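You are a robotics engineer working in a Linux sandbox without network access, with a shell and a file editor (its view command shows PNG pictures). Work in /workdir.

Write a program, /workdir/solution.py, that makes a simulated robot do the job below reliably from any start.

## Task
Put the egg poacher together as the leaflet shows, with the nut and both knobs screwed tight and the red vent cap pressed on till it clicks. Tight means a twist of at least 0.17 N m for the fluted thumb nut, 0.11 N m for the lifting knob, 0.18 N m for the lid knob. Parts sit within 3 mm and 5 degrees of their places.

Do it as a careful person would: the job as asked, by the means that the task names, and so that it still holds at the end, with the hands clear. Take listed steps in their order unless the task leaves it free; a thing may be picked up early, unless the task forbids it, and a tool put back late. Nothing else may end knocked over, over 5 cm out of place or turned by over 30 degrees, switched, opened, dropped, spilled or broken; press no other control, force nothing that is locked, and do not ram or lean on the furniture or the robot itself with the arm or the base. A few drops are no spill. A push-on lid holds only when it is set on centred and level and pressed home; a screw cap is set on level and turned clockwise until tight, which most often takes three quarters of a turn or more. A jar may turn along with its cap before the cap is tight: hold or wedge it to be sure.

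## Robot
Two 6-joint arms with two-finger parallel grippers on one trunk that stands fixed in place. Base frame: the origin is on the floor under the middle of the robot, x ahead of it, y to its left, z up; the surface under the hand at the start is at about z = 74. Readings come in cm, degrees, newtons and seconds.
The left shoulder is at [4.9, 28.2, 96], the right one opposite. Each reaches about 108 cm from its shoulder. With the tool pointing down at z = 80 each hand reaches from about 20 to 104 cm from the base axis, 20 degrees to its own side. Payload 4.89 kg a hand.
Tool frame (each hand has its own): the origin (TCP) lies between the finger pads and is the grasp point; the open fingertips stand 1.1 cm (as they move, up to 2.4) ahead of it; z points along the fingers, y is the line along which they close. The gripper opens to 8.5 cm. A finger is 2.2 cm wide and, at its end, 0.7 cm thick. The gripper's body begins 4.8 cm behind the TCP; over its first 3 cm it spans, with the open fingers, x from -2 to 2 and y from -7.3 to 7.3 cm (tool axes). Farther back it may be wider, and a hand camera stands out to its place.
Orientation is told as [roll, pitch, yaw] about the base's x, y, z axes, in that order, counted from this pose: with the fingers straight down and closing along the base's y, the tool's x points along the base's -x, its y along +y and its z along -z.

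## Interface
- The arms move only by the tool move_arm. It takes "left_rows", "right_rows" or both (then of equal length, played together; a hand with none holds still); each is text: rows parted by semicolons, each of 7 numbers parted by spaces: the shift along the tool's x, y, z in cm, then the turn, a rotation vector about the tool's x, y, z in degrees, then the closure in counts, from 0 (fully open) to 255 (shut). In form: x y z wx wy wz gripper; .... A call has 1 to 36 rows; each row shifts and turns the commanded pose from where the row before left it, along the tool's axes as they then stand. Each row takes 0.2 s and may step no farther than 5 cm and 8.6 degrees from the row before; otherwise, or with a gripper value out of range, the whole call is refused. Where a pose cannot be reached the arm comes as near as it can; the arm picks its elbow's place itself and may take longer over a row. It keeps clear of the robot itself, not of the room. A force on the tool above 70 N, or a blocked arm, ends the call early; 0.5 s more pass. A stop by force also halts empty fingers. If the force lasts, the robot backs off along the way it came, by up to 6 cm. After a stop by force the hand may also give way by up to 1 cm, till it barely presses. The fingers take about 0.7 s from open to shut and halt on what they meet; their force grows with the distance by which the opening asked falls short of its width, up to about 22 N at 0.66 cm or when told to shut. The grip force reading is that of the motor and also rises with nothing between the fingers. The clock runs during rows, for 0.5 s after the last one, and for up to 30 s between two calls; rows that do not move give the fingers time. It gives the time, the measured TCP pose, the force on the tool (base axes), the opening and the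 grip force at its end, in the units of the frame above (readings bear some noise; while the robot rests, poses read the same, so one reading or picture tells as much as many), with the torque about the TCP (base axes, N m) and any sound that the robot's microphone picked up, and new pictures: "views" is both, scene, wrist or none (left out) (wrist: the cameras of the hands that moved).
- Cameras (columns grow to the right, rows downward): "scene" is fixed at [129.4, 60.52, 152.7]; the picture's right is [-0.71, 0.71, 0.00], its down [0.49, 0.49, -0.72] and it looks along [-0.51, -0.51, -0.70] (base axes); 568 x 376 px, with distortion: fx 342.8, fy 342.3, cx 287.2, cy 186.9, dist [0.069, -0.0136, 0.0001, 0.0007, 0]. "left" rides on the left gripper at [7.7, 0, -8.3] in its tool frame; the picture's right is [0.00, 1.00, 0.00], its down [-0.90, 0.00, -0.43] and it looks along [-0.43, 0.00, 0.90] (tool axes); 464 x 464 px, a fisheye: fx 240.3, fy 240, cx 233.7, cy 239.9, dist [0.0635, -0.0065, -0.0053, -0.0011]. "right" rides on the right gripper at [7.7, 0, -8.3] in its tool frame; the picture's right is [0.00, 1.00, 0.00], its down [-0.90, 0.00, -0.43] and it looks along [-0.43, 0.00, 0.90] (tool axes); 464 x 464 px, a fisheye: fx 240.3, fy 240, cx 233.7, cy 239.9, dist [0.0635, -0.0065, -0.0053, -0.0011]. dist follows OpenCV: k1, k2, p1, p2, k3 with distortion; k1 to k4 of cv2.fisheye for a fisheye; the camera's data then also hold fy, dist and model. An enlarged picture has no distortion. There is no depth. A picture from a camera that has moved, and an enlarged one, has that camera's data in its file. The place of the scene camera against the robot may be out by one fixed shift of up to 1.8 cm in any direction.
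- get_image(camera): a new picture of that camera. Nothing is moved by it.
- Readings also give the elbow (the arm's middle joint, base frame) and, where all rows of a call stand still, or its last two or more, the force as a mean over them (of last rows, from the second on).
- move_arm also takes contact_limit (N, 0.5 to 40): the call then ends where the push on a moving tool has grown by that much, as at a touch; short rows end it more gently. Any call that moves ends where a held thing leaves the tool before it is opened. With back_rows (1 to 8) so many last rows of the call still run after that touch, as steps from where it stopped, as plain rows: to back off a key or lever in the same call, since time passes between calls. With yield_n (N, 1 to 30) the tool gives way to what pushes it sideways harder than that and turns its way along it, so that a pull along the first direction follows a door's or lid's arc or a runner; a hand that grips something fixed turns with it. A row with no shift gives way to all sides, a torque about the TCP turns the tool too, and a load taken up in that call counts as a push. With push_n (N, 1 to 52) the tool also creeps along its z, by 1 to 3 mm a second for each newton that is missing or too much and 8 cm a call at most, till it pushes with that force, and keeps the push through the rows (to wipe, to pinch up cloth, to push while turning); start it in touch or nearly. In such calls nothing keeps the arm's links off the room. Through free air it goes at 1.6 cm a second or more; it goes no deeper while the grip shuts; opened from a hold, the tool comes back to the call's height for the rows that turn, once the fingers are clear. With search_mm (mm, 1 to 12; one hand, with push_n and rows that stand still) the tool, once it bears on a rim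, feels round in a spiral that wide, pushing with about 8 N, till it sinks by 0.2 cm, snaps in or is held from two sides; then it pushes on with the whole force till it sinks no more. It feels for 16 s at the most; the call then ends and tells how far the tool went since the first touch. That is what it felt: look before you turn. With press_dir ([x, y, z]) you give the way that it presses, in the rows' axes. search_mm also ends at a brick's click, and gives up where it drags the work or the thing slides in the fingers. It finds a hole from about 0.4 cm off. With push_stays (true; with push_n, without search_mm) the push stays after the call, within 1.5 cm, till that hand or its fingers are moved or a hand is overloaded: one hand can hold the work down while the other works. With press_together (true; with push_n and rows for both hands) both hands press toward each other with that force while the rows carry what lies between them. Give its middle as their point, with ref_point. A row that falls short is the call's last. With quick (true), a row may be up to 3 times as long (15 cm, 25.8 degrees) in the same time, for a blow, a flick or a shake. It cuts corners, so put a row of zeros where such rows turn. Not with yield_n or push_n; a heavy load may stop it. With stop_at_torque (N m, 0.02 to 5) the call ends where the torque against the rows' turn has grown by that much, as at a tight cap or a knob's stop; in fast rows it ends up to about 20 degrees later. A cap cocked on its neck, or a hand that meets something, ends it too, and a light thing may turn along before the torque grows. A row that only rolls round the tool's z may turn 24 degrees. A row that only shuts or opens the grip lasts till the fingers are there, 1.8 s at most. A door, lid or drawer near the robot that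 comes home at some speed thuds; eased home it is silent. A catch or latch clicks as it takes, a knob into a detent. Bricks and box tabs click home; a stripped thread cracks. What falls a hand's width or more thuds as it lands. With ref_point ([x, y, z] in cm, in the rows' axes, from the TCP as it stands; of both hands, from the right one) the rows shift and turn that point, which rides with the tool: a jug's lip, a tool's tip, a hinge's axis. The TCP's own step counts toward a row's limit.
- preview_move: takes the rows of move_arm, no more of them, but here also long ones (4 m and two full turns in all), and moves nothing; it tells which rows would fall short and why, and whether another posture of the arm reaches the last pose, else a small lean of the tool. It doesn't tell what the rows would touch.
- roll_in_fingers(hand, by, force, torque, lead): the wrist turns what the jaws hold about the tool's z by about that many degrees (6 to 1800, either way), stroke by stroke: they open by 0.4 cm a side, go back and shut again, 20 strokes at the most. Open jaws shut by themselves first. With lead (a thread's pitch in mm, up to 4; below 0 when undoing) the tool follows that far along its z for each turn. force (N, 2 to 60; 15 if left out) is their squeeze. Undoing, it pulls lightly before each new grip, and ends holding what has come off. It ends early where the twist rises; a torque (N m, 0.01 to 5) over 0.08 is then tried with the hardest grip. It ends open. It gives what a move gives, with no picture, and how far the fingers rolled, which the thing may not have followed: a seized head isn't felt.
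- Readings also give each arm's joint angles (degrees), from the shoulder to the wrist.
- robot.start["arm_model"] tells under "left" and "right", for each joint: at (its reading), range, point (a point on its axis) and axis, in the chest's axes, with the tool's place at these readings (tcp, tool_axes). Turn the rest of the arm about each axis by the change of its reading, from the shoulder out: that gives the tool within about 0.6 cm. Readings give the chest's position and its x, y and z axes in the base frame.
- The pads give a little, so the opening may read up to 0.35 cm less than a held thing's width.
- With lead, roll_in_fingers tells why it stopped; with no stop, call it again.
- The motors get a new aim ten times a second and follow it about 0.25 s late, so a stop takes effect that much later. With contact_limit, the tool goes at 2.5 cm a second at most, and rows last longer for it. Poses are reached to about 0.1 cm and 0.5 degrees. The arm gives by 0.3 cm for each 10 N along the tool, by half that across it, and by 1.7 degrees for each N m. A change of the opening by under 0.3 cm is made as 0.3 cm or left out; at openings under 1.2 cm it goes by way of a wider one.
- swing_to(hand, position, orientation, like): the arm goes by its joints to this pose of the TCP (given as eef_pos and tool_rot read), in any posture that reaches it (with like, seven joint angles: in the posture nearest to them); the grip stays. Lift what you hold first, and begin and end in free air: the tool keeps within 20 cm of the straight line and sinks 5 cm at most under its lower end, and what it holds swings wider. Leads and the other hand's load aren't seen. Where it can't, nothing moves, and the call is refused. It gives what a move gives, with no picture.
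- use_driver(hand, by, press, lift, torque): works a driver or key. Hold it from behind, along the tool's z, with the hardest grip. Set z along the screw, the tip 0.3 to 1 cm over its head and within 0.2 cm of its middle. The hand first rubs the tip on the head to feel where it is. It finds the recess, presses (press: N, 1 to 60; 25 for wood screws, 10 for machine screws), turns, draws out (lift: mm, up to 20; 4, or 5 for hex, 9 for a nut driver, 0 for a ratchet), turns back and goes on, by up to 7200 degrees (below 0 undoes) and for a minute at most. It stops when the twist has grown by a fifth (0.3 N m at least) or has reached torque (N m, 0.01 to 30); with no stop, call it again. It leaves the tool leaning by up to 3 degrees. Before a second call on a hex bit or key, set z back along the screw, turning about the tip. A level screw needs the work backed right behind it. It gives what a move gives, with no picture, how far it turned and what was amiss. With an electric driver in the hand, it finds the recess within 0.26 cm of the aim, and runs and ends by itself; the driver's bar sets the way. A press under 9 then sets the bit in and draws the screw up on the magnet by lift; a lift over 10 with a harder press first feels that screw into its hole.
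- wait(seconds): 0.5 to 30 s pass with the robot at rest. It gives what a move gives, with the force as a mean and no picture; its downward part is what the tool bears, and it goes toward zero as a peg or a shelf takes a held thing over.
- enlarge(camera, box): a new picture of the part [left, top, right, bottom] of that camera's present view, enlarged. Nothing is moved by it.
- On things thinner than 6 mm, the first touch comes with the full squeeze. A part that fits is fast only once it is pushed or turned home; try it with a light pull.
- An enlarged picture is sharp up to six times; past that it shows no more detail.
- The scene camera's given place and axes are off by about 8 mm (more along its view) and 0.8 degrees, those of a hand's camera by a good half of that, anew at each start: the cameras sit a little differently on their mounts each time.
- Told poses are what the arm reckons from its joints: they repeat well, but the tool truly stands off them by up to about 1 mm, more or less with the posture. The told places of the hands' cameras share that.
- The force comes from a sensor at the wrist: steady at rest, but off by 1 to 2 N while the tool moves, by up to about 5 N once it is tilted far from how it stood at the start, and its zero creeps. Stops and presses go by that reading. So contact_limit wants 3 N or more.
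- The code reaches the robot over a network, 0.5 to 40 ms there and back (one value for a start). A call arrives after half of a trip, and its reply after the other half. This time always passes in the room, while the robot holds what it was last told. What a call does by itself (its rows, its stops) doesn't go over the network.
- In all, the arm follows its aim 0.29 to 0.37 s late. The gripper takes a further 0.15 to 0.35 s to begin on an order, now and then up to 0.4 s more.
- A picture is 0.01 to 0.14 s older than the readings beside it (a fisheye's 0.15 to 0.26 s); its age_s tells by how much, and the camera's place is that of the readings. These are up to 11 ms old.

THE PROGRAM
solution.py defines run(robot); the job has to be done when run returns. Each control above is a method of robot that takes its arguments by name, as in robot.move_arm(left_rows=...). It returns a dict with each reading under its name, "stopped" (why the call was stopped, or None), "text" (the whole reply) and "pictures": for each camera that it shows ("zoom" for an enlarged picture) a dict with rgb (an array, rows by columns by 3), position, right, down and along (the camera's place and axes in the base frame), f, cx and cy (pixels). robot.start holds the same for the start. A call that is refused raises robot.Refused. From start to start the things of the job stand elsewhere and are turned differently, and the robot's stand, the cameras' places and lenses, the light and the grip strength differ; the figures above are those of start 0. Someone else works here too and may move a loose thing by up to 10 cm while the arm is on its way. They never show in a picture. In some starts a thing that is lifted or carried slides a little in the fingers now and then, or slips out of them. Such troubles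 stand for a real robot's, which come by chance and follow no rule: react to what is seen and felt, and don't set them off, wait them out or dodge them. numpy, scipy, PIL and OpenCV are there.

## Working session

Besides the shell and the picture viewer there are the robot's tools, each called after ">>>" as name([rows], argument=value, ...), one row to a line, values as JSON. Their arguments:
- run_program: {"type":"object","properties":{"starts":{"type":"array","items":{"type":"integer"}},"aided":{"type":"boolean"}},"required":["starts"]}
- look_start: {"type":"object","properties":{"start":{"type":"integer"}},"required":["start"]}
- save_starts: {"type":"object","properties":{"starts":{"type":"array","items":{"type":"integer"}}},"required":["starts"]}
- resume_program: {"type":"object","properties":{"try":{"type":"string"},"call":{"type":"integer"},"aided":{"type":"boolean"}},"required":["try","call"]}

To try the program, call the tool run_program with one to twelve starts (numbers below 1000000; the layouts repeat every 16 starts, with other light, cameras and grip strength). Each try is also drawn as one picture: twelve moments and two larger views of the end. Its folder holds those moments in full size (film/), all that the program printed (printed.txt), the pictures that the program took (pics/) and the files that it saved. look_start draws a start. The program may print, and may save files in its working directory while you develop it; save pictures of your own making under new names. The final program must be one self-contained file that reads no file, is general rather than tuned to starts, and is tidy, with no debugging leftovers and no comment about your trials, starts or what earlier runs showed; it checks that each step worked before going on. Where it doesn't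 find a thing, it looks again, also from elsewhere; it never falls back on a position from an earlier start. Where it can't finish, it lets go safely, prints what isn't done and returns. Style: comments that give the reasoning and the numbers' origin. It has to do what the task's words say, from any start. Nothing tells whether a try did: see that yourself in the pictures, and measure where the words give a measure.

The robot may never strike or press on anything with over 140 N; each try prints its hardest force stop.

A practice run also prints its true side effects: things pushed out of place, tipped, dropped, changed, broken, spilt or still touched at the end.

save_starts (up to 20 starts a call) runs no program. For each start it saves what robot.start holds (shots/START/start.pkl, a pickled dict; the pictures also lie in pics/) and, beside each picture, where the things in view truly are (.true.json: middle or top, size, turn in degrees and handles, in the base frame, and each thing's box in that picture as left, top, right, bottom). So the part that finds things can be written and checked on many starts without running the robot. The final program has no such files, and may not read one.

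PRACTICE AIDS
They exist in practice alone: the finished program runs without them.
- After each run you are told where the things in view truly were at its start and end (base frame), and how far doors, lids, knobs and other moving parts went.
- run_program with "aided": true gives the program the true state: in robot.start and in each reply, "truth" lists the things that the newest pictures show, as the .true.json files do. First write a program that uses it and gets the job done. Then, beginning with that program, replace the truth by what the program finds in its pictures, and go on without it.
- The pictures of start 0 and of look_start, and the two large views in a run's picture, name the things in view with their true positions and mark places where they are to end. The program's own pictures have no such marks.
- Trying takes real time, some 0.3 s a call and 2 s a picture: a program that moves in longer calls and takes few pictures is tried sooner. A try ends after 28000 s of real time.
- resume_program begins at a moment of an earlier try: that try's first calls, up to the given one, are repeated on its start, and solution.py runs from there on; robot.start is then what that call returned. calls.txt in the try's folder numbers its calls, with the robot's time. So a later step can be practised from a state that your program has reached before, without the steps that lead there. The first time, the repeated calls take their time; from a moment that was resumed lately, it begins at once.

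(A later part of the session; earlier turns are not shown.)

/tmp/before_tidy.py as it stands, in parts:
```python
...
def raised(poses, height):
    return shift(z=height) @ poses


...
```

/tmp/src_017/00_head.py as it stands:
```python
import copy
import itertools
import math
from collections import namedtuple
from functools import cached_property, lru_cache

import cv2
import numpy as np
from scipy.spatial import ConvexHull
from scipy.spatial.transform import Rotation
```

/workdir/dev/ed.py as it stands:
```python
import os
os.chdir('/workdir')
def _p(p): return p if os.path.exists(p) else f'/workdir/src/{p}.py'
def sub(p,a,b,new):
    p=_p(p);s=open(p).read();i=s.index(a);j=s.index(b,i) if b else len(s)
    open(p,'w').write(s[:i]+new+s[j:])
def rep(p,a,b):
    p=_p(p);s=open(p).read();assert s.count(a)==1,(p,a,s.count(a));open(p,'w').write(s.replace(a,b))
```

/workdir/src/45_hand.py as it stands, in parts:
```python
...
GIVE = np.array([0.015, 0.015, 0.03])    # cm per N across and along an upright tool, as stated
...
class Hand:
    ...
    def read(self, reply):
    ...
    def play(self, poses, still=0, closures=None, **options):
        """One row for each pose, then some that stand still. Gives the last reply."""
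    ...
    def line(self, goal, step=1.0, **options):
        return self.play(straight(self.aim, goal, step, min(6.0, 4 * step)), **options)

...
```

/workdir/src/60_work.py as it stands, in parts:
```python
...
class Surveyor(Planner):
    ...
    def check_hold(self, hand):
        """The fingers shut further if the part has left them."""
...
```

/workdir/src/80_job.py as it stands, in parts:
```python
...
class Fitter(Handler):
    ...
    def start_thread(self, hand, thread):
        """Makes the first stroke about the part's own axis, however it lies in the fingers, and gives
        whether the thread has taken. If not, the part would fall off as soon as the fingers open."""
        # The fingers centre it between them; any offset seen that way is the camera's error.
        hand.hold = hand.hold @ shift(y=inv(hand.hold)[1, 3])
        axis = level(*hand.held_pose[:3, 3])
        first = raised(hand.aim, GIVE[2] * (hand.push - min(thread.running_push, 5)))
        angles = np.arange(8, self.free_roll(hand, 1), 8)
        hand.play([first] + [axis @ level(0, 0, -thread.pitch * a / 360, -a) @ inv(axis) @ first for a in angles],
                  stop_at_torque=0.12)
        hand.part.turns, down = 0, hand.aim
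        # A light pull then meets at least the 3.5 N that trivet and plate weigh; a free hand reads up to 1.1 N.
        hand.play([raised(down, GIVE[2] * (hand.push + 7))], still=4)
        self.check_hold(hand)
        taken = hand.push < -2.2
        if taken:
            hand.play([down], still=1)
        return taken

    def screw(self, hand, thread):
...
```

```bash
cd /workdir && cat src/70_fit.py src/00_head.py; cat build.py; ls dev; ls runs | tail -30
```

```text
# ----------------------------------------------------------------------------
# Handling: taking a part, seeing how it lies in the fingers, setting it down
# ----------------------------------------------------------------------------

BEYOND = 0.6             # cm past its goal that a part is lowered if it meets nothing: twice the error of its hold


def in_fingers(hold):
    """How a held part can stray: it slides along the pads and swings about the
    line through them; across them it can only seem to move."""
    x, y, z = hold[:3, :3].T
    swing = np.r_[np.cross(apply(hold, (0, 0, 1)), y) * math.radians(1), y]
    return np.array([np.r_[0.15 * x, 0, 0, 0], np.r_[0.15 * z, 0, 0, 0], 1.5 * swing,
                     np.r_[0.03 * y, 0, 0, 0], np.r_[0, 0, 0, 0.5 * z]]).T


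class Handler(Surveyor):
    def seize(self, part, hand, grip):
        """Grips a part and sees how it lies in the fingers."""
        kind, planned = part.kind, part.pose
        back = planned @ grip.hold @ shift(z=-BACK_OFF)
        sweep = 180 if kind in (CUP, LID, NUT, LIFTING_KNOB) else 10
        part.misses.append((hand, planned @ grip.hold))      # unless all goes well
        if self.screens(part, (back @ hand.camera)[:3, 3])[1] > 0.6 or not part.loose:
            self.travel(hand, back, grip.opening)
            self.measure(hand, part, sweep=sweep)
        else:                # from there it is hidden, so it is measured first from another side
            self.measure(self.go_to_see(part.middle, 18 + kind.shape.radius, part=part), part, sweep=sweep)
            self.travel(hand, back, grip.opening)
        far, angle = gap(planned, part.pose)
        if angle > 35 or (far > 0.5 or angle > 4) and self.table_costs(hand, part, part.pose, [grip])[0] == np.inf:
            raise Trouble(f"the {kind.name} needs another grip")
        self.grasp(hand, part, grip, part.pose @ grip.hold)
        part.misses = []
        # The fingers have centred the part, and turned it if it has flats.
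        views = self.views_of(hand, part, 0.7)
        pose, share = locate(kind, views, part.pose, 0.5, 25 * (kind is PLATE), on_the_level(part.pose))
        if share > LEAST_SHARE:
            part.pose = pose
        hand.part, hand.grip, hand.hold = part, grip, inv(part.pose) @ hand.pose
        pose, share = fit(kind.shape, views, part.pose, in_fingers(hand.hold))
        hand.taken = hand.hold, inv(part.pose) @ pose, share

    def take(self, part, move):
        hand = move.hand
        self.seize(part, hand, move.grip)
        hand.line(hand.aim @ shift(z=-BACK_OFF), 0.8)
        self.check_hold(hand)

    def grasp(self, hand, part, grip, tool):
        """Comes in along the fingers and shuts them; backs out if they meet anything or nothing."""
        hand.settle(tool @ shift(z=1 - BACK_OFF))
        if not hand.line(tool, 0.5, contact_limit=TOUCH + 2)["stopped"] and gap(hand.pose, tool)[0] < 0.5:
            if gap(hand.pose, tool)[0] > 0.15:
                hand.settle(tool)
            hand.move_fingers(0)
            # The pads give by up to 0.35 cm, and a cup gripped across its rim gives too.
            # Rolled fingers meet a part's sides at heights up to 1.5 cm apart, and stay wider.
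            if 0.92 * grip.width - 0.35 < hand.opening < grip.width + 0.35 + 1.5 * abs(tool[2, 1]):
                return
            hand.move_fingers(grip.opening)
        hand.line(tool @ shift(z=-BACK_OFF), 0.8)
        part.lost = part.loose
        if part.loose:
            self.look_around(tool[:3, 3])
        raise Trouble(f"the {part.kind.name} was not gripped")

    def see_hold(self, hand):
        """Sees how the held part lies now; gives by how much it has slid since it was taken (cm).
        The same fit was made then, so the fit's own error cancels."""
        self.check_hold(hand)
        shape, (hold, bias, first_share) = hand.part.kind.shape, hand.taken
        expected, views = hand.pose @ inv(hold), self.views_of(hand, hand.part, 1.0)
        pose, share = fit(shape, views, expected, in_fingers(hold))
        if share < 0.85 * first_share:
            grain = max(0.1, shape.radius / 45)
            steps = math.degrees(1.3 * grain / shape.radius) * np.arange(-9, 10)
            turned = [hand.pose @ turn(y=swing, z=spin) @ inv(hold)
                      for swing in steps[abs(steps) < 15] for spin in steps[abs(steps) < 5]]
            found = ranked(shape, views, turned, 1.0, grain, 80, hand.pose[:3, [0, 2]].T)[0]
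            searched = fit(shape, views, found, in_fingers(hold))
            pose, share = searched if searched[1] > share + 0.05 else (pose, share)
        if share < 0.55 * first_share:
            return np.inf
        hand.hold = bias @ inv(pose) @ hand.pose
        return np.linalg.norm(apply(hand.held_pose, shape.corners) - apply(expected, shape.corners), axis=1).max()

    def lower(self, hand, goal, height):
        """Lowers the held part from height above goal till it touches; gives the height that is left."""
        above, hand.tare = raised(goal @ hand.hold, height), None
        if not hand.line(above, 0.5, contact_limit=TOUCH + 2)["stopped"]:
            hand.settle(above)
            self.check_hold(hand)
            hand.tare = hand.force
            depth = height + BEYOND
            hand.line(raised(hand.aim, -depth), max(0.1, depth / (ROWS_A_CALL - 1)), contact_limit=TOUCH)
        self.check_hold(hand)
        return hand.held_pose[2, 3] - goal[2, 3]

    def let_go(self, hand, back):
        """Opens without pressing, and draws the hand away to the pose back."""
        hand.part.pose = hand.held_pose
        if hand.push > 3:
            hand.line(raised(hand.aim, -GIVE[2] * (1 - hand.push)))
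        hand.move_fingers(hand.grip.opening)
        hand.part = hand.tare = None
        hand.line(back, 0.8, still=1)

    def touch_down(self, hand, pose):
        """Brings the held part down on the table at pose, by touch. Gives whether it lies as planned."""
        kind, back = hand.part.kind, pose @ hand.hold @ shift(z=-BACK_OFF)
        self.travel(hand, back)
        seen = self.see_hold(hand) < np.inf
        left = self.lower(hand, pose, 1.5)
        # If its hold is not known, an early touch may also be its own hanging edge.
        if left > (1.0 if seen else 1.0 + 0.25 * kind.shape.radius):
            self.blocked.append(apply(pose, kind.shape.corners))
            hand.line(back, 0.5)
            raise Trouble("something lies on the spot")
        return seen and abs(left) < 0.4

    def put_down(self, hand, pose, doubted=False):
        """Sets the held part on the table; a doubted or tilted one is then looked at from all sides."""
        part = hand.part
        part.lost = not self.touch_down(hand, pose) or doubted or tilt_of(pose) > 1
        self.let_go(hand, hand.pose @ shift(z=-BACK_OFF))
        part.pose, part.fallen = level(*part.pose[:2, 3], self.table, yaw_of(part.pose)), False
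        if not part.lost and self.screens(part, (hand.pose @ hand.camera)[:3, 3])[1] > 0.6:
            self.measure(hand, part, sweep=10)

    def park(self, hand, doubted=True):
        """Sets what the hand holds on a free spot near by."""
        hand.part.pose = hand.held_pose
        move = self.stand(hand.part, [Move(0, hand, hand.grip._replace(hold=hand.hold), None)])
        self.put_down(hand, move.goal, doubted)

    def turn_pan(self, angle):
        """Turns the pan on the spot by its handle, which even without the nut sits snugly on two pins."""
        pan, handle = self.the(PAN), self.the(HANDLE)
        turns = np.array([pan.pose @ turn(z=a) @ inv(pan.pose) for a in np.linspace(0, angle, 26)])
        hand, grip = self.best_grip(handle, turns[::5] @ handle.pose)
        tools = turns @ handle.pose @ grip.hold
        self.travel(hand, tools[0] @ shift(z=-BACK_OFF), grip.opening)
        self.grasp(hand, handle, grip, tools[0])
        hand.play(tools, still=1, contact_limit=4 * TOUCH)
        turned = hand.pose @ inv(tools[0]) @ pan.pose
        pan.move(level(*turned[:2, 3], self.table, yaw_of(turned)))
        hand.move_fingers(grip.opening)
        hand.line(hand.aim @ shift(z=-BACK_OFF), 0.8)
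        self.find_pan()

    def stand_up(self, part):
        """Sets a fallen part on a free spot. If the pan has to be turned off it, that is turned back."""
        if angle := self.uncovering(part):
            self.blocked.append(self.under_handle())
            self.turn_pan(angle)
        part.lost = True         # if no grip is found, it is looked at anew
        move = self.stand(part, self.takes(part))
        part.lost = False
        if self.the(PAN).distance(part.middle[None])[0] < 5:     # it slides at less force than the fingers can feel
            self.doubt_pan()
        self.take(part, move)
        self.put_down(move.hand, move.goal, True)
        if angle:
            self.turn_pan(-angle)

    def empty(self, hand):
        self.check_hold(hand)
        if hand.part and hand.part.base:      # it may be on its thread
            self.let_go(hand, raised(hand.pose, BACK_OFF))
        elif hand.part:
            self.park(hand)

    def put_right(self):
        """Empties the hands, looks for what was missed, and stands up what has fallen."""
        for hand in self.hands:
            self.empty(hand)
        for _ in range(6):
            if any(part.lost and not part.loose for part in self.parts):
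                self.find_pan()
            for part in self.parts:
                if part.lost:
                    self.find_again(part)
            fallen = [part for part in self.parts if part.fallen]
            if not fallen:
                return
            self.stand_up(fallen[0])
        raise Trouble(f"the {fallen[0].kind.name} can't be stood up")


"""Puts the egg poacher together in the leaflet's order.

The hand cameras first look over the table and are calibrated on one of the parts. Each
part is then found by fitting its shape to the edges in enlarged pictures: before it is
gripped, again in the fingers, and once more in its seat. It is lowered by touch, threads
are turned till the wrist feels the twist, and the cap is pressed till it is heard to snap.
A part that was moved or has fallen is looked for, stood up and taken anew.
"""
import copy
import itertools
import math
from collections import namedtuple
from contextlib import suppress
from functools import cached_property, lru_cache

import cv2
import numpy as np
from scipy.spatial import ConvexHull
from scipy.spatial.transform import Rotation


import sys,glob
s=''.join(open(f).read() for f in sorted(glob.glob('/workdir/src/[0-9]*.py'))).rstrip()+'\n'
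for f in sys.argv[1:]: s+=open('/workdir/dev/'+f+'.py').read()
open('/workdir/solution.py','w').write(s)
compile(s,'solution.py','exec')
base0.py
c0.py
c1.py
c2.py
c3.py
c4.py
c5.py
c6.py
c7.py
c8.py
d1.py
e1.py
e2.py
e3.py
e4.py
e5.py
e6.py
ed.py
f1.py
f2.py
f3.py
g1.py
g2.py
g3.py
g4.py
g5.py
g6.py
g7.py
g8.py
hook.py
hv.py
ih.py
ins.pkl
lay.py
leaf.py
lf.py
lg.sh
lib.py
ln.py
mont.py
mounts.pkl
n1.py
q1.py
resume.txt
s1.py
s2.py
s3.py
st.py
stats.py
survey
sv.py
t1.py
tp.py
tr.py
truth.py
tw.py
x1.py
x2.py
x3.py
x4.py
x5.py
x6.py
x7.py
x8.py
x9.py
xa.py
xb.py
xl.py
xp.py
xq.py
047_start107
047_start113
048_start107
049_start113
050_start113
051_start113
052_start113
053_start113
054_start113
055_start95
056_start95
057_start95
058_start95
059_start95
060_start95
061_start113
062_start113
063_start113
064_start116
064_start117
064_start118
064_start119
064_start120
064_start121
064_start122
064_start123
064_start124
064_start125
064_start126
064_start127
```

```bash
cd /workdir && cat dev/tr.py dev/st.py dev/hook.py; cat dev/resume.txt; grep -n -A12 "start_thread" runs/064_start116/log.txt | head -90
```

```text
# tracing of the real program (dev only)
def wrapm(cls,name,before=None,after=None):
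    f=getattr(cls,name)
    def g(self,*a,**k):
        if before: say(before(self,*a,**k))
        t0=time.time()
        try: r=f(self,*a,**k)
        except Trouble as e:
            if not getattr(e,'said',0): say('TROUBLE in',name,':',e);e.said=1
            raise
        if after: say(after(self,r,*a,**k),f'({time.time()-t0:.0f}s)')
        return r
    setattr(cls,name,g)
_locate=locate
def locate(kind,views,pose,span,sweep=0.0,sigma=UPRIGHT):
    p,sh=_locate(kind,views,pose,span,sweep,sigma)
    who=sys._getframe(1).f_code.co_name
    if who=='measure': who=sys._getframe(2).f_code.co_name
    if who not in('identify','survey'):
        say('see',who,kind.name,pp(p),'moved',p6(inv(pose)@p),f'share {sh:.2f}')
        for i,v in enumerate(views): overlay(v,[(kind.shape,p)],f'{who}{i} {kind.name} {sh:.2f}')
    return p,sh
wrapm(Fitter,'survey',after=lambda W,r:f'SURVEY table {W.table:.2f} '+'; '.join(p.kind.name+pp(p.pose) for p in W.parts)+' mounts '+' '.join(p6(h.mount) for h in W.hands))
wrapm(Fitter,'scan',after=lambda W,r,*a:'scan '+' '.join(f'{f.part.kind.name}{pp(f.part.pose)}{f.merit:.2f}' for f in r))
wrapm(Fitter,'take',lambda W,p,m:f'TAKE {p.kind.name} {pp(p.pose)} {m.hand.name} lean {180-tilt_of(p.pose@m.grip.hold):.0f} cost {m.grip.cost:.1f} width {m.grip.width} fits {m.grip.fits}',lambda W,r,p,m:'hold vs grip '+p6(inv(m.grip.hold)@m.hand.hold)+' bias '+p6(m.hand.taken[1])+f' share {m.hand.taken[2]:.2f}')
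wrapm(Fitter,'inspect',after=lambda W,r,p:f'INSPECT {p.kind.name} {p6(inv(p.base.pose@p.seat)@p.pose)} -> {r}');wrapm(Fitter,'adjust',lambda W,h,s:'ADJUST');wrapm(Fitter,'find_pan',lambda W:'FIND PAN')
wrapm(Fitter,'see_hold',after=lambda W,r,h:f'slid {r:.2f} hold vs grip '+p6(inv(h.grip.hold)@h.hold))
wrapm(Fitter,'put_down',lambda W,h,p,*a:f'PUT {h.part.kind.name} {pp(p)} {h.name} lean {180-tilt_of(p@h.hold):.0f}')
wrapm(Fitter,'lower',after=lambda W,r,h,*a:f'LOWERED {h.part.kind.name} left {r:.2f} push {h.push if h.tare is not None else 0:.1f}')
wrapm(Fitter,'screw',lambda W,h,*a:'SCREW')
wrapm(Fitter,'tighten',lambda W,h,t,z,p:f"TIGHTEN zero {z}",lambda W,r,*a:f'TIGHT {r}')
wrapm(Fitter,'find_again',lambda W,p:f'FIND {p.kind.name}',lambda W,r,p:f'FOUND {pp(p.pose)}')
wrapm(Fitter,'fetch');wrapm(Fitter,'insert');wrapm(Fitter,'press_cap',lambda *a:'PRESS',lambda W,r,c:f'PRESSED {c.fast}');wrapm(Fitter,'finish');wrapm(Fitter,'put_right')
wrapm(Fitter,'clues',after=lambda W,r,*a:'CLUES '+' '.join(f'{x.middle.round(1)}{x.span}:{x.score:.2f}' for x in r))
wrapm(Fitter,'hint',after=lambda W,r,*a:f'hint {pp(r.pose)} {r.merit:.2f}')
wrapm(Fitter,'examine',lambda W,p,h:'EXAMINE '+pp(h.pose),lambda W,r,p,*a:f'EXAMINED {r} {pp(p.pose)} fallen {p.fallen}')
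wrapm(Fitter,'sweeps',lambda W,p:f'SWEEPS {p.kind.name} {pp(p.pose)}',lambda W,r,p:f'strokes {r and len(r.poses)}')
wrapm(Fitter,'stand',after=lambda W,r,p,t:f'STAND {len(t)} takes, cost {r.cost:.1f} {pp(r.goal)}')
wrapm(Fitter,'find_stud',after=lambda W,r,h,t,s:f'STUD {(r-s)[:2,3].round(2)}');wrapm(Fitter,'unscrew',lambda *a:'UNSCREW');wrapm(Fitter,'install');wrapm(Fitter,'clear_hands',lambda W:'CLEAR')
_ev=evidence
def evidence(shape,views,pose):
    r=_ev(shape,views,pose);say(f'    ev {pp(pose)} {r[0]:.0f} {r[1]:.2f}');return r
_do=Fitter.install
def do_step(W,step):
    say('STEP',sum(p.base is not None for p in W.parts),step.kind.name,'call',TAP.n,'t',TAP.t)
    return _do(W,step)
Fitter.install=do_step
_pr=Fitter.put_right
def put_right(W):
    if sys._getframe(2).f_code.co_name=='assemble' or any(p.lost for p in W.parts): dump(W,f'state_{TAP.n}.pkl')
    return _pr(W)
Fitter.put_right=put_right
_run=run
def run(robot):
    global TAP
    TAP=robot=Tap(robot)
    if 'arm_model' not in robot.start or robot.start['t']>0:
        f=open('/workdir/dev/resume.txt').read().split()[0];TAP.n=int(f.split('_')[-1][:-4])
        W=undump('/workdir/runs/'+f,robot)
        try: W.assemble();print('assembled')
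        except Trouble as e: print('Stopped',e)
        W.clear_hands()
    else: _run(robot)
wrapm(Fitter,'wring',lambda *a:'WRING')
import traceback
_ft=Fitter.finish
def _guard(name):
    f=getattr(Fitter,name)
    def g(W,*a,**k):
        try: return f(W,*a,**k)
        except Trouble: raise
        except Exception:
            say('FAULT',traceback.format_exc());print('FAULT',traceback.format_exc());raise
    setattr(Fitter,name,g)
for n in ('finish','install','put_right','survey'): _guard(n)
wrapm(Fitter,'start_thread',after=lambda W,r,h,t:f'STARTED {r}')
wrapm(Fitter,'turn_pan',lambda W,a:f'TURN PAN {a}',lambda W,r,a:f'pan now {pp(W.the(PAN).pose)}')
import pickle
ALLK=[*COUNTS,LEAFLET,HANDLED_PAN,UNSEEN,FILLED_PLATE]
class _P(pickle.Pickler):
    def persistent_id(s,o):
        if isinstance(o,Kind): return ('k',ALLK.index(o))
        if type(o).__name__=='Tap': return ('r',0)
        if isinstance(o,type) and globals().get(o.__name__) is o and o.__module__==Kind.__module__: return ('c',o.__name__)
def dump(o,f): _P(open(f,'wb')).dump(o)
def undump(f,robot=None):
    class U(pickle.Unpickler):
        def persistent_load(s,p): return ALLK[p[1]] if p[0]=='k' else robot if p[0]=='r' else globals()[p[1]]
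    return U(open(f,'rb')).load()

# ======================= DEV HOOK =======================
import sys, os, pickle, json, time
class Tap:
    def __init__(s, robot):
        s.r = robot; s.start = robot.start; s.Refused = robot.Refused; s.n = 0; s.log = open('log.txt', 'w', buffering=1); s.t = 0; s.rec = []
    def __getattr__(s, name):
        def f(**k):
            t0 = time.time()
            r = getattr(s.r, name)(**k); s.n += 1; s.t = r.get('t', s.t); s.last = r
            h = k.get('hand') or ('left' if 'left_rows' in k else 'right' if 'right_rows' in k else None)
            o = {a: b for a, b in k.items() if not a.endswith('_rows')}
            n = len(k[h + '_rows'].split(';')) if name == 'move_arm' else ''
            x = ''
            if h: x = f"{h[0]} p{r[h+'_eef_pos']} r{r[h+'_tool_rot']} F{r[h+'_contact_force']} T{r[h+'_wrist_torque']} op{r[h+'_opening']}".replace(', ', ' ')
            extra = ''
            if name not in ('enlarge', 'get_image'):
                extra = ' | '.join(l for l in r['text'].split('\n') if l and not l.startswith(('left joints','right joints','left_', 'right_', 't:', 'chest', 'truth')))[:400]
            say(f"  #{s.n} t{s.t} {name}{n} {o or ''} {x} {extra}")
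            s.rec.append((name, k, {a: ({c: {d: e for d, e in p.items() if d != 'rgb'} for c, p in b.items()} if a == 'pictures' else b) for a, b in r.items()}))
            return r
        return f
def say(*a):
    print(*a, file=TAP.log)
def pp(T): return f"({T[0,3]:.2f} {T[1,3]:.2f} {T[2,3]:.2f} y{yaw_of(T):.1f} t{tilt_of(T):.1f})"
def p6(T): return '[' + ' '.join(f'{v:.2f}' for v in six_of(T)) + ']'
KIND = {'poacher pan':PAN,'pan handle':HANDLE,'three-armed trivet':TRIVET,'cup plate':PLATE,'poaching cup':CUP,'poacher lid':LID,'finger guard':GUARD,'fluted thumb nut':NUT,'lifting knob':LIFTING_KNOB,'lid knob':LID_KNOB,'vent cap':CAP,'leaflet':LEAFLET}
def true_pose(t):
    k=KIND[t['name']];T=level(t['centre'][0],t['centre'][1],t['foot_top_z'][0],t['yaw'])
    if k is PAN: return T@shift(-2.8)
    if k is HANDLE: return T@shift(-7.8)
    if k is TRIVET: return T@shift(0,-1.98)
    if k is LID: return T@turn(z=-90)
    if k is LEAFLET: return T@turn(z=-90)@shift(9.55)
    if k is LIFTING_KNOB: return T@turn(z=30)
    return T
def overlay(view, items, tag):
    im = cv2.convertScaleAbs(np.ascontiguousarray(view.rgb[:, :, ::-1]), alpha=1.3)
    for (shape, pose), col in zip(items, [(0,255,0),(255,0,255),(255,255,0),(0,255,255)]*4):
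        for u in view.outline(shape, pose, 300)[1]: im[int(round(u[1])), int(round(u[0]))] = col
    cv2.putText(im, tag, (3, 14), 0, 0.5, (0, 255, 255), 1)
    cv2.imwrite(f'ov_{TAP.n:03d}_{tag.split()[0]}.jpg', im)
047_start113/state_166.pkl
```

```bash
cd /workdir && for s in 116 117 118 120 125; do echo == $s; grep -n -B5 -A3 "STARTED False" runs/064_start$s/log.txt | cut -c1-230 | head -24; done
```

```text
== 116
818-  #537 t1025.8 move_arm2  r p[68.95 5.08 90.82] r[0.1 0.1 30.3] F[-0.1 -0.2 -0.5] T[0.02 -0.02 0.02] op3.96 
819-  #538 t1028.7 move_arm20 {'contact_limit': 4.0} r p[68.92 5.08 90.08] r[0.0 0.1 30.3] F[0.3 0.0 0.5] T[-0.04 -0.01 0.01] op3.96 stopped in row 12 (right hand): the force on the tool changed by as much as was asked; the comman
820-LOWERED lid knob left 0.59 push 1.0 (9s)
821-  #539 t1033.6 move_arm21 {'stop_at_torque': 0.12} r p[69.0 4.95 90.04] r[0.1 0.4 -130.2] F[6.9 1.7 0.6] T[0.07 -0.16 0.04] op3.96 
822-  #540 t1035.2 move_arm5  r p[68.96 4.94 90.09] r[0.2 0.2 -130.2] F[4.7 0.5 -2.4] T[-0.02 -0.15 0.04] op3.96 
823:STARTED False (19s)
824-  #541 t1037.3 move_arm7  r p[68.94 5.01 93.49] r[-0.2 0.0 -130.0] F[0.1 0.1 -4.4] T[-0.02 0.01 0.0] op3.96 
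825-  #542 t1044.6 move_arm33  r p[68.89 5.0 93.47] r[0.0 0.2 30.3] F[0.0 -0.1 -4.6] T[0.0 0.0 0.0] op3.96 
826-  #543 t1044.6 enlarge {'camera': 'right', 'box': [152, 219, 318, 385]}  
== 117
477-  #335 t594.5 move_arm2  l p[78.82 -0.12 83.77] r[-0.3 0.3 -16.0] F[0.5 0.1 -0.3] T[0.0 0.06 0.0] op2.56 
478-  #336 t596.6 move_arm18 {'contact_limit': 4.0} l p[78.82 -0.12 83.37] r[-0.1 0.3 -16.0] F[-0.3 0.2 0.3] T[0.01 -0.08 -0.01] op2.56 stopped in row 8 (left hand): the force on the tool changed by as much as was asked; the comma
479-LOWERED lifting knob left 0.73 push 0.6 (7s)
480-  #337 t602.5 move_arm22 {'stop_at_torque': 0.12} l p[78.82 -0.18 83.3] r[0.0 0.4 175.9] F[3.9 -1.2 1.8] T[-0.07 0.07 0.01] op2.56 
481-  #338 t604.1 move_arm5  l p[78.8 -0.1 83.36] r[0.0 0.4 175.9] F[3.5 -0.3 -2.4] T[-0.06 -0.04 0.03] op2.56 
482:STARTED False (13s)
483-  #339 t606.1 move_arm7  l p[78.82 -0.13 86.73] r[0.0 0.3 176.1] F[0.3 0.3 -4.6] T[-0.05 0.05 0.0] op2.56 
484-  #340 t613.8 move_arm35  l p[78.91 0.05 86.81] r[-0.3 0.2 -16.0] F[0.4 0.3 -4.3] T[-0.04 0.05 0.01] op2.56 
485-  #341 t613.8 enlarge {'camera': 'left', 'box': [156, 217, 312, 373]}  
== 118
1192-  #703 t1404.0 move_arm2  r p[76.47 -9.89 90.71] r[0.0 -0.2 17.3] F[0.0 0.3 -0.5] T[-0.03 0.02 -0.01] op3.96 
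1193-  #704 t1406.8 move_arm20 {'contact_limit': 4.0} r p[76.45 -9.9 90.08] r[0.1 -0.2 17.3] F[0.0 -0.1 0.4] T[0.11 0.01 -0.01] op3.96 stopped in row 11 (right hand): the force on the tool changed by as much as was asked; the comm
1194-LOWERED lid knob left 0.61 push 0.9 (9s)
1195-  #705 t1412.5 move_arm21 {'stop_at_torque': 0.12} r p[76.36 -9.99 90.03] r[0.1 -0.1 -142.7] F[3.5 1.4 2.0] T[0.02 0.12 0.04] op3.96 
1196-  #706 t1414.1 move_arm5  r p[76.33 -10.02 90.08] r[0.1 0.0 -142.7] F[2.3 2.0 -2.7] T[0.07 0.01 0.03] op3.96 
1197:STARTED False (28s)
1198-  #707 t1416.1 move_arm7  r p[76.26 -10.03 93.42] r[0.1 -0.2 -142.5] F[0.0 0.3 -4.8] T[-0.04 0.01 -0.01] op3.96 
1199-  #708 t1423.4 move_arm33  r p[76.48 -9.91 93.4] r[0.0 -0.1 17.4] F[0.0 -0.2 -4.5] T[0.01 0.02 0.0] op3.96 
1200-  #709 t1423.4 enlarge {'camera': 'right', 'box': [152, 223, 307, 378]}  
== 120
1097-  #685 t1388.1 move_arm2  r p[56.03 15.08 90.93] r[0.1 0.1 43.1] F[-0.8 0.5 -0.6] T[-0.1 -0.15 0.03] op3.96 
1098-  #686 t1391.0 move_arm20 {'contact_limit': 4.0} r p[56.02 15.08 90.22] r[0.5 0.2 43.1] F[-0.4 -0.9 0.2] T[0.33 0.11 0.05] op3.96 stopped in row 12 (right hand): the force on the tool changed by as much as was asked; the comm
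1099-LOWERED lid knob left 0.61 push 0.8 (9s)
1100-  #687 t1396.2 move_arm22 {'stop_at_torque': 0.12} r p[56.02 15.03 90.17] r[0.7 0.2 -125.1] F[2.0 3.3 1.6] T[0.25 0.17 0.04] op3.96 
1101-  #688 t1397.9 move_arm5  r p[55.96 14.99 90.27] r[1.0 0.2 -125.2] F[-0.1 2.5 -2.6] T[0.18 -0.03 0.02] op3.96 
1102:STARTED False (23s)
1103-  #689 t1400.0 move_arm7  r p[55.95 14.93 93.68] r[0.8 0.1 -125.0] F[-0.8 0.6 -4.6] T[-0.09 -0.14 -0.02] op3.96 
1104-  #690 t1407.8 move_arm35  r p[55.99 15.08 93.62] r[0.2 0.3 42.9] F[-0.6 0.1 -4.7] T[-0.03 -0.13 0.01] op3.96 
1105-  #691 t1407.8 enlarge {'camera': 'right', 'box': [160, 228, 312, 380]}  
== 125
858-  #594 t1065.0 move_arm2  r p[64.49 -4.39 90.94] r[0.2 -0.2 27.7] F[-0.5 0.1 -2.2] T[-0.01 -0.08 0.01] op3.97 
859-  #595 t1067.5 move_arm19 {'contact_limit': 4.0} r p[64.52 -4.38 90.29] r[0.2 -0.2 27.7] F[-0.9 0.3 -1.4] T[-0.03 -0.14 0.0] op3.97 stopped in row 10 (right hand): the force on the tool changed by as much as was asked; the com
860-LOWERED lid knob left 0.70 push 0.8 (6s)
861-  #596 t1074.2 move_arm22 {'stop_at_torque': 0.12} r p[64.82 -4.23 90.21] r[0.3 -0.2 -140.6] F[3.6 3.9 -0.5] T[0.08 -0.11 0.05] op3.97 
862-  #597 t1075.8 move_arm5  r p[64.72 -4.28 90.3] r[0.5 -0.3 -140.7] F[1.6 2.1 -3.2] T[0.14 -0.26 -0.01] op3.97 
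863:STARTED False (21s)
864-  #598 t1077.9 move_arm7  r p[64.62 -4.3 93.68] r[0.5 -0.5 -140.4] F[-1.2 0.0 -5.9] T[-0.01 -0.17 0.01] op3.97 
865-  #599 t1085.6 move_arm35  r p[64.67 -4.28 93.67] r[-0.2 0.0 27.6] F[-1.2 0.4 -5.7] T[-0.06 -0.18 0.01] op3.97 
866-  #600 t1085.6 enlarge {'camera': 'right', 'box': [165, 212, 318, 365]}  
```

```bash
cd /workdir && for s in 119 121 122 123 124 126 127; do echo == $s; grep -n -B4 "STARTED" runs/064_start$s/log.txt | cut -c1-200 | grep -v "^--" | sed 's/move_arm//; s/ r\[[^]]*\]//' ; done | head -120
```

```text
== 119
425-LOWERED nut left 0.62 push 0.2 (4s)
426-  #252 t530.3 22 {'stop_at_torque': 0.12} l p[84.0 23.58 83.87] F[-0.8 0.8 -0.4] T[-0.08 -0.05 0.05] op2.48 
427-  #253 t532.0 5  l p[84.0 23.58 83.88] F[-0.4 0.2 -6.0] T[-0.05 -0.02 0.03] op2.48 
428-  #254 t533.1 2  l p[84.06 23.59 83.87] F[-0.5 0.3 -1.0] T[-0.02 -0.01 0.01] op2.48 
429:STARTED True (9s)
641-LOWERED lifting knob left 0.71 push 0.7 (5s)
642-  #405 t828.1 20 {'stop_at_torque': 0.12} l p[84.15 9.98 83.39] F[-1.5 1.1 1.5] T[-0.03 0.0 0.03] op2.57 
643-  #406 t829.8 5  l p[84.17 9.99 83.48] F[-0.2 0.3 -4.7] T[-0.05 0.0 0.01] op2.57 
644-  #407 t830.9 2  l p[84.16 9.98 83.39] F[-0.9 0.6 1.1] T[-0.05 -0.02 0.02] op2.57 
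645:STARTED True (12s)
1125-LOWERED lid knob left 0.57 push 0.5 (9s)
1126-  #727 t1459.3 20 {'stop_at_torque': 0.12} l p[83.99 10.09 90.11] F[-1.0 0.1 3.0] T[0.05 0.04 0.04] op3.96 
1127-  #728 t1461.0 5  l p[84.01 10.05 90.19] F[-0.1 -0.5 -3.4] T[0.07 0.0 0.01] op3.96 
1128-  #729 t1462.1 2  l p[84.03 10.05 90.14] F[-0.4 -0.3 1.6] T[0.06 0.01 0.01] op3.96 
1129:STARTED True (21s)
== 121
711-LOWERED nut left 0.58 push 0.5 (4s)
712-  #358 t832.7 22 {'stop_at_torque': 0.12} l p[84.0 23.7 84.0] F[0.6 -0.2 0.4] T[0.31 0.26 -0.01] op2.48 
713-  #359 t834.3 5  l p[84.04 23.69 84.01] F[1.4 -0.5 -5.3] T[0.33 0.2 -0.02] op2.48 
714-  #360 t835.3 2  l p[84.04 23.7 84.0] F[1.0 -1.9 -1.1] T[0.36 0.22 -0.01] op2.48 
715:STARTED True (9s)
940-LOWERED lifting knob left 0.70 push 0.3 (4s)
941-  #517 t1132.8 22 {'stop_at_torque': 0.12} l p[83.86 10.04 83.43] F[-0.5 1.2 3.0] T[-0.02 -0.03 0.0] op2.56 
942-  #518 t1134.5 5  l p[83.95 9.96 83.51] F[-0.2 0.2 -3.4] T[0.02 0.01 0.0] op2.56 
943-  #519 t1135.5 2  l p[83.88 10.0 83.43] F[-0.7 0.6 1.9] T[-0.04 0.0 0.0] op2.56 
944:STARTED True (10s)
1389-LOWERED lid knob left 0.57 push 1.0 (9s)
1390-  #792 t1657.2 22 {'stop_at_torque': 0.12} l p[84.18 9.98 90.16] F[-1.8 2.3 3.4] T[0.36 0.22 0.01] op3.96 
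1391-  #793 t1658.8 5  l p[84.16 9.97 90.19] F[-2.0 2.6 -2.8] T[0.15 0.12 0.01] op3.96 
1392-  #794 t1659.8 2  l p[84.2 10.01 90.16] F[-4.3 3.6 1.8] T[0.23 0.12 -0.01] op3.96 
1393:STARTED True (33s)
== 122
434-LOWERED nut left 0.60 push -1.5 (4s)
435-  #240 t514.5 21 {'stop_at_torque': 0.12} l p[76.06 12.96 83.92] F[-0.6 0.6 0.6] T[-0.07 -0.1 0.02] op2.48 
436-  #241 t516.2 5  l p[76.06 12.96 83.92] F[-0.7 0.4 -5.1] T[-0.08 -0.09 -0.01] op2.48 
437-  #242 t517.2 2  l p[76.06 12.96 83.92] F[-1.2 0.7 -0.2] T[-0.1 -0.05 -0.01] op2.48 
438:STARTED True (9s)
796-LOWERED lifting knob left 0.76 push 1.2 (6s)
797-  #430 t960.8 21 {'stop_at_torque': 0.12} l p[75.2 -0.53 83.31] F[0.3 0.1 3.5] T[-0.12 -0.05 -0.01] op2.56 
798-  #431 t962.4 5  l p[75.17 -0.53 83.43] F[-0.2 0.7 -3.5] T[-0.13 -0.02 -0.04] op2.56 
799-  #432 t963.4 2  l p[75.17 -0.54 83.31] F[-0.8 1.2 1.4] T[-0.15 -0.02 -0.04] op2.56 
800:STARTED True (12s)
1273-LOWERED lid knob left 0.57 push 0.6 (9s)
1274-  #715 t1499.3 22 {'stop_at_torque': 0.12} r p[75.2 -0.62 90.05] F[-1.4 0.8 2.4] T[0.19 0.17 0.04] op3.96 
1275-  #716 t1500.9 5  r p[75.18 -0.59 90.16] F[0.4 0.6 -4.3] T[-0.01 0.08 0.0] op3.96 
1276-  #717 t1502.0 2  r p[75.22 -0.66 90.07] F[-2.1 -2.3 0.4] T[-0.08 0.11 -0.01] op3.96 
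1277:STARTED True (29s)
== 123
211-LOWERED nut left 0.66 push 0.6 (4s)
212-  #148 t249.5 22 {'stop_at_torque': 0.12} r p[89.39 -7.66 83.97] F[2.1 -2.4 -0.2] T[0.05 0.08 0.03] op2.48 
213-  #149 t251.1 5  r p[89.38 -7.55 84.01] F[1.7 -0.8 -5.3] T[0.09 0.03 0.0] op2.48 
214-  #150 t252.2 2  r p[89.37 -7.57 84.01] F[-0.3 -1.0 -1.2] T[0.06 0.08 -0.01] op2.48 
215:STARTED True (8s)
495-LOWERED lifting knob left 0.69 push 0.8 (6s)
496-  #332 t611.3 22 {'stop_at_torque': 0.12} l p[75.59 -6.51 83.35] F[0.3 -0.3 3.5] T[0.08 0.0 0.03] op2.55 
497-  #333 t612.9 5  l p[75.57 -6.51 83.45] F[-0.1 -0.6 -2.9] T[0.07 -0.02 0.01] op2.55 
498-  #334 t614.0 2  l p[75.59 -6.52 83.37] F[-0.5 -0.4 3.0] T[0.05 -0.09 0.01] op2.55 
499:STARTED True (12s)
871-LOWERED lid knob left 0.61 push 1.1 (8s)
872-  #573 t1093.4 22 {'stop_at_torque': 0.12} r p[75.84 -6.69 90.11] F[-0.2 -0.3 2.8] T[-0.05 -0.04 0.03] op3.94 
873-  #574 t1095.1 5  r p[75.83 -6.67 90.18] F[-0.3 0.5 -3.8] T[-0.06 -0.03 0.01] op3.94 
874-  #575 t1096.1 2  r p[75.82 -6.65 90.11] F[-0.1 0.1 0.0] T[-0.03 0.01 0.02] op3.94 
875:STARTED True (18s)
== 124
239-LOWERED nut left 0.64 push 0.8 (4s)
240-  #166 t296.3 28 {'stop_at_torque': 0.12} r p[74.04 8.71 83.91] F[0.6 -1.6 -0.3] T[0.07 0.12 0.02] op2.48 
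241-  #167 t297.9 5  r p[74.05 8.71 83.91] F[0.5 -0.2 -5.5] T[0.02 0.09 -0.02] op2.48 
242-  #168 t298.9 2  r p[74.05 8.71 83.91] F[0.3 -0.7 -3.4] T[0.07 0.1 0.04] op2.48 
243:STARTED True (10s)
412-LOWERED lifting knob left 0.75 push 0.9 (5s)
413-  #287 t541.2 22 {'stop_at_torque': 0.12} l p[74.11 -4.98 83.28] F[-1.9 2.2 3.1] T[0.22 0.09 0.02] op2.55 
414-  #288 t542.8 5  l p[74.12 -4.99 83.31] F[-1.4 2.0 -3.6] T[0.23 0.1 0.0] op2.55 
415-  #289 t543.8 2  l p[74.13 -4.99 83.31] F[-3.6 4.2 0.5] T[0.19 0.1 -0.02] op2.55 
416:STARTED True (12s)
773-LOWERED lid knob left 0.56 push 1.1 (8s)
774-  #520 t978.1 22 {'stop_at_torque': 0.12} r p[73.84 -4.92 90.11] F[1.4 -1.4 2.6] T[0.33 0.37 0.04] op3.94 
775-  #521 t979.7 5  r p[73.82 -4.91 90.26] F[0.7 -1.3 -5.2] T[0.19 0.09 0.02] op3.94 
776-  #522 t980.7 2  r p[73.82 -4.87 90.1] F[1.6 -2.4 2.2] T[0.22 0.1 0.0] op3.94 
777:STARTED True (25s)
== 126
210-LOWERED nut left 0.61 push 1.2 (5s)
211-  #147 t259.3 21 {'stop_at_torque': 0.12} l p[66.95 6.23 84.01] F[-1.8 2.6 0.8] T[-0.03 0.03 0.02] op2.48 
212-  #148 t260.9 5  l p[66.99 6.22 84.02] F[0.2 2.5 -4.6] T[0.04 0.08 -0.02] op2.48 
213-  #149 t261.9 2  l p[66.99 6.22 84.02] F[0.2 0.4 -2.8] T[0.02 0.09 -0.02] op2.48 
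214:STARTED True (8s)
421-LOWERED lifting knob left 0.80 push -0.1 (5s)
422-  #302 t547.0 21 {'stop_at_torque': 0.12} l p[67.34 -7.43 83.6] F[-0.1 0.6 3.3] T[-0.06 0.15 0.01] op2.57 
423-  #303 t548.6 5  l p[67.35 -7.44 83.66] F[0.6 0.2 -3.2] T[-0.03 0.13 0.0] op2.57 
424-  #304 t549.6 2  l p[67.35 -7.42 83.58] F[0.5 0.5 0.7] T[-0.05 0.11 0.0] op2.57 
425:STARTED True (10s)
781-LOWERED lid knob left 0.60 push 0.4 (8s)
782-  #534 t981.8 20 {'stop_at_torque': 0.12} r p[67.15 -7.29 90.29] F[-0.2 -0.1 1.7] T[0.32 0.11 0.0] op3.96 
783-  #535 t983.4 5  r p[67.15 -7.29 90.37] F[-0.1 -0.3 -2.9] T[0.08 0.02 0.0] op3.96 
784-  #536 t984.4 2  r p[67.18 -7.3 90.29] F[0.4 -1.1 0.7] T[0.11 0.0 -0.01] op3.96 
785:STARTED True (26s)
== 127
317-LOWERED nut left 0.58 push 1.0 (4s)
318-  #218 t376.5 22 {'stop_at_torque': 0.12} l p[78.99 8.59 83.82] F[-0.9 -0.3 0.3] T[-0.1 -0.04 0.04] op2.49 
319-  #219 t378.2 5  l p[78.99 8.59 83.83] F[-0.9 0.4 -5.1] T[-0.1 -0.09 0.01] op2.49 
320-  #220 t379.2 2  l p[78.99 8.59 83.82] F[-1.3 0.5 -0.2] T[-0.06 -0.05 0.01] op2.49 
321:STARTED True (9s)
528-LOWERED lifting knob left 0.77 push 0.3 (5s)
529-  #370 t660.1 22 {'stop_at_torque': 0.12} l p[78.91 -4.93 83.28] F[0.8 -1.1 3.9] T[0.09 0.0 0.02] op2.55 
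530-  #371 t661.8 5  l p[78.9 -4.92 83.37] F[-0.1 -0.6 -3.1] T[0.08 0.01 0.0] op2.55 
531-  #372 t662.8 2  l p[78.89 -4.94 83.3] F[-0.3 -0.1 2.0] T[0.07 0.04 -0.01] op2.55 
532:STARTED True (11s)
946-LOWERED lid knob left 0.57 push 0.5 (7s)
947-  #634 t1176.1 22 {'stop_at_torque': 0.12} r p[78.78 -5.05 90.14] F[-1.1 -0.6 2.8] T[0.07 -0.11 0.03] op3.95 
948-  #635 t1177.8 5  r p[78.79 -5.04 90.2] F[-1.1 -0.4 -3.9] T[0.04 -0.14 0.02] op3.95 
949-  #636 t1178.8 2  r p[78.81 -5.03 90.15] F[-1.3 -0.5 2.0] T[0.03 -0.11 0.0] op3.95 
950:STARTED True (19s)
```

```bash
cd /workdir && cp -r src src_bak_ctx17 && python3 - <<'E'
exec(open('/workdir/dev/ed.py').read())
rep('80_job','''        # A light pull then meets at least the 3.5 N that trivet and plate weigh; a free hand reads up to 1.1 N.
        hand.play([raised(down, GIVE[2] * (hand.push + 7))], still=4)
        self.check_hold(hand)
        taken = hand.push < -2.2
        if taken:
            hand.play([down], still=1)
        return taken
''','''        # Once the pads have given, a pull meets at least the 4 N that the lid
        # weighs, or plate and trivet together; a free hand reads up to 1.1 N.
        for lift in GIVE[2] * (hand.push + 7) + np.array([0, 0.15, 0.3, 0.6]):
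            hand.play([raised(down, lift)], still=4)
            self.check_hold(hand)
            if hand.push < -2.2:
                hand.line(down, 0.15, still=1)
                return True
        return False
''')
E
python3 build.py hook st tr; ls runs/064_start117/*.pkl runs/064_start116/*.pkl | head -60; grep -n "^STEP" runs/064_start117/log.txt | head; grep -n "^STEP" runs/064_start116/log.txt | head -14; cat dev/x6.py
```

```text
runs/064_start116/state_116.pkl
runs/064_start116/state_148.pkl
runs/064_start116/state_152.pkl
runs/064_start116/state_222.pkl
runs/064_start116/state_226.pkl
runs/064_start116/state_242.pkl
runs/064_start116/state_246.pkl
runs/064_start116/state_262.pkl
runs/064_start116/state_267.pkl
runs/064_start116/state_352.pkl
runs/064_start116/state_373.pkl
runs/064_start116/state_389.pkl
runs/064_start116/state_394.pkl
runs/064_start116/state_411.pkl
runs/064_start116/state_416.pkl
runs/064_start116/state_427.pkl
runs/064_start116/state_459.pkl
runs/064_start116/state_464.pkl
runs/064_start116/state_480.pkl
runs/064_start116/state_485.pkl
runs/064_start116/state_503.pkl
runs/064_start116/state_505.pkl
runs/064_start116/state_521.pkl
runs/064_start116/state_524.pkl
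runs/064_start116/state_552.pkl
runs/064_start116/state_556.pkl
runs/064_start116/state_560.pkl
runs/064_start116/state_564.pkl
runs/064_start116/state_568.pkl
runs/064_start116/state_572.pkl
runs/064_start116/state_576.pkl
runs/064_start116/state_580.pkl
runs/064_start116/state_584.pkl
runs/064_start116/state_588.pkl
runs/064_start116/state_592.pkl
runs/064_start116/state_596.pkl
runs/064_start116/state_600.pkl
runs/064_start117/state_118.pkl
runs/064_start117/state_150.pkl
runs/064_start117/state_154.pkl
runs/064_start117/state_261.pkl
runs/064_start117/state_265.pkl
runs/064_start117/state_281.pkl
runs/064_start117/state_298.pkl
runs/064_start117/state_315.pkl
runs/064_start117/state_320.pkl
runs/064_start117/state_342.pkl
runs/064_start117/state_346.pkl
157:STEP 0 handle call 118 t 180.5
218:STEP 1 nut call 154 t 257.8
360:STEP 2 trivet call 265 t 466.3
414:STEP 3 plate call 298 t 524.6
453:STEP 4 lifting knob call 320 t 566.0
155:STEP 0 handle call 116 t 180.7
216:STEP 1 nut call 152 t 258.5
310:STEP 2 trivet call 226 t 410.7
345:STEP 3 plate call 246 t 448.0
383:STEP 4 lifting knob call 267 t 485.2
521:STEP 5 cup call 373 t 680.0
559:STEP 6 cup call 394 t 718.1
598:STEP 7 cup call 416 t 764.5
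653:STEP 7 cup call 443 t 834.2
691:STEP 8 cup call 464 t 884.5
729:STEP 9 lid call 485 t 923.6
762:STEP 10 finger guard call 505 t 971.7
796:STEP 11 lid knob call 524 t 1004.3

del STEPS[6:]
```

```bash
cd /workdir && echo 064_start116/state_524.pkl > dev/resume.txt; grep -n "vent cap\|TROUBLE" runs/064_start121/log.txt | grep -v "^.*  #" | cut -c1-220 | head -40; cat runs/064_start121/printed.txt | head -20
```

```text
27:scan pan(85.31 -11.99 74.00 y-86.2 t0.0)0.50 pan(83.86 10.03 74.00 y90.0 t0.0)0.55 lid(86.74 -15.70 74.00 y-115.6 t0.0)0.88 handle(98.21 15.48 74.00 y59.7 t0.0)0.65 cup(85.30 31.34 74.00 y-92.9 t0.0)0.87 cup(98.22 44.
119:see look_at_each vent cap (101.19 7.05 74.05 y-0.6 t0.0) moved [0.09 0.07 0.00 0.00 0.00 0.00] share 1.00
153:SURVEY table 74.05 leaflet(63.60 14.00 74.05 y-0.0 t0.0); cup(70.37 26.23 74.05 y164.1 t0.0); plate(57.13 -20.74 74.05 y-0.6 t0.0); cup(76.11 63.35 74.05 y125.4 t0.0); lid(86.90 -15.64 74.05 y-115.9 t0.0); cup(85.47 
155:SWEEPS vent cap (101.19 7.05 74.05 y-0.6 t0.0)
196:TROUBLE in take : the handle has slipped out of the fingers
255:SWEEPS vent cap (101.19 7.05 74.05 y-0.6 t0.0)
296:FIND vent cap
323:see examine vent cap (82.79 23.11 74.47 y3.3 t46.0) moved [-0.01 -0.03 0.08 -0.17 -0.28 0.06] share 0.14
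348:see examine vent cap (82.80 23.42 74.64 y-8.4 t49.9) moved [0.03 0.02 -0.03 -0.00 -0.25 0.05] share 0.15
380:see examine vent cap (97.66 10.44 75.13 y-166.5 t90.7) moved [0.03 0.06 0.00 -0.34 -0.87 -0.01] share 0.62
384:TROUBLE in stand : no way was found to move the vent cap
385:FIND vent cap
411:see examine vent cap (82.95 25.01 74.53 y-90.2 t91.2) moved [-0.00 0.00 -0.00 -0.04 0.33 0.12] share 0.26
436:see examine vent cap (82.36 21.56 74.89 y-31.8 t58.5) moved [0.01 -0.01 0.00 -0.38 -1.00 -0.07] share 0.24
466:see examine vent cap (95.98 10.09 74.75 y5.3 t89.6) moved [0.09 -0.06 0.00 0.39 -0.61 -0.01] share 0.56
470:TROUBLE in stand : no way was found to move the vent cap
471:FIND vent cap
497:see examine vent cap (83.16 24.07 73.99 y-0.2 t26.8) moved [0.00 -0.00 -0.00 -0.14 0.05 -0.00] share 0.23
522:see examine vent cap (83.14 24.06 73.92 y21.6 t6.9) moved [-0.00 0.00 0.04 -0.09 0.06 0.00] share 0.18
552:see examine vent cap (96.88 9.96 74.05 y1.8 t0.0) moved [-0.01 0.08 0.00 0.00 0.00 0.00] share 1.00
557:SWEEPS vent cap (96.88 9.96 74.05 y1.8 t0.0)
596:FIND vent cap
621:see examine vent cap (99.05 2.62 74.05 y1.9 t0.0) moved [-0.01 0.01 0.00 0.00 0.00 0.00] share 0.89
1170:TROUBLE in take : the cup has slipped out of the fingers
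1439:STEP 12 vent cap call 831 t 1751.8
1440:TAKE vent cap (99.05 2.62 74.05 y1.9 t0.0) right lean 44 cost 1.8 width 1.8 fits False
1444:see seize vent cap (99.00 2.72 74.05 y1.9 t0.0) moved [-0.05 0.10 0.00 0.00 0.00 0.00] share 1.00
1450:see seize vent cap (99.27 3.22 74.05 y1.9 t0.0) moved [0.29 0.49 0.00 0.00 0.00 0.00] share 0.96
1453:PUT vent cap (72.19 -2.58 74.05 y1.9 t0.0) right lean 44
1460:LOWERED vent cap left -0.06 push 0.5 (8s)
1464:see put_down vent cap (71.87 -3.12 74.05 y1.9 t0.0) moved [-0.29 -0.54 0.00 0.00 0.00 0.00] share 1.00
1466:TAKE vent cap (71.87 -3.12 74.05 y1.9 t0.0) left lean 6 cost 0.2 width 1.8 fits True
1470:see seize vent cap (71.84 -3.20 74.05 y1.9 t0.0) moved [-0.03 -0.08 0.00 0.00 0.00 0.00] share 1.00
1476:see seize vent cap (71.81 -3.28 74.05 y1.9 t0.0) moved [-0.03 -0.08 0.00 0.00 0.00 0.00] share 1.00
1489:LOWERED vent cap left 0.11 push 0.9 (15s)
1497:see see_seated vent cap (90.38 9.85 83.37 y-2.0 t0.0) moved [0.08 -0.04 0.00 0.00 0.00 0.00] share 1.00
1499:INSPECT vent cap [0.08 -0.04 0.00 0.00 0.00 0.00] -> None (4s)
1515:see see_seated vent cap (90.23 9.91 83.37 y-2.0 t0.0) moved [-0.14 0.07 0.00 0.00 0.00 0.00] share 1.00
1517:INSPECT vent cap [-0.06 0.03 0.00 0.00 0.00 0.00] -> None (3s)
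Trying again, since the handle has slipped out of the fingers.
Trying again, since no way was found to move the vent cap.
Trying again, since no way was found to move the vent cap.
Trying again, since the cup has slipped out of the fingers.
The egg poacher is put together.
```

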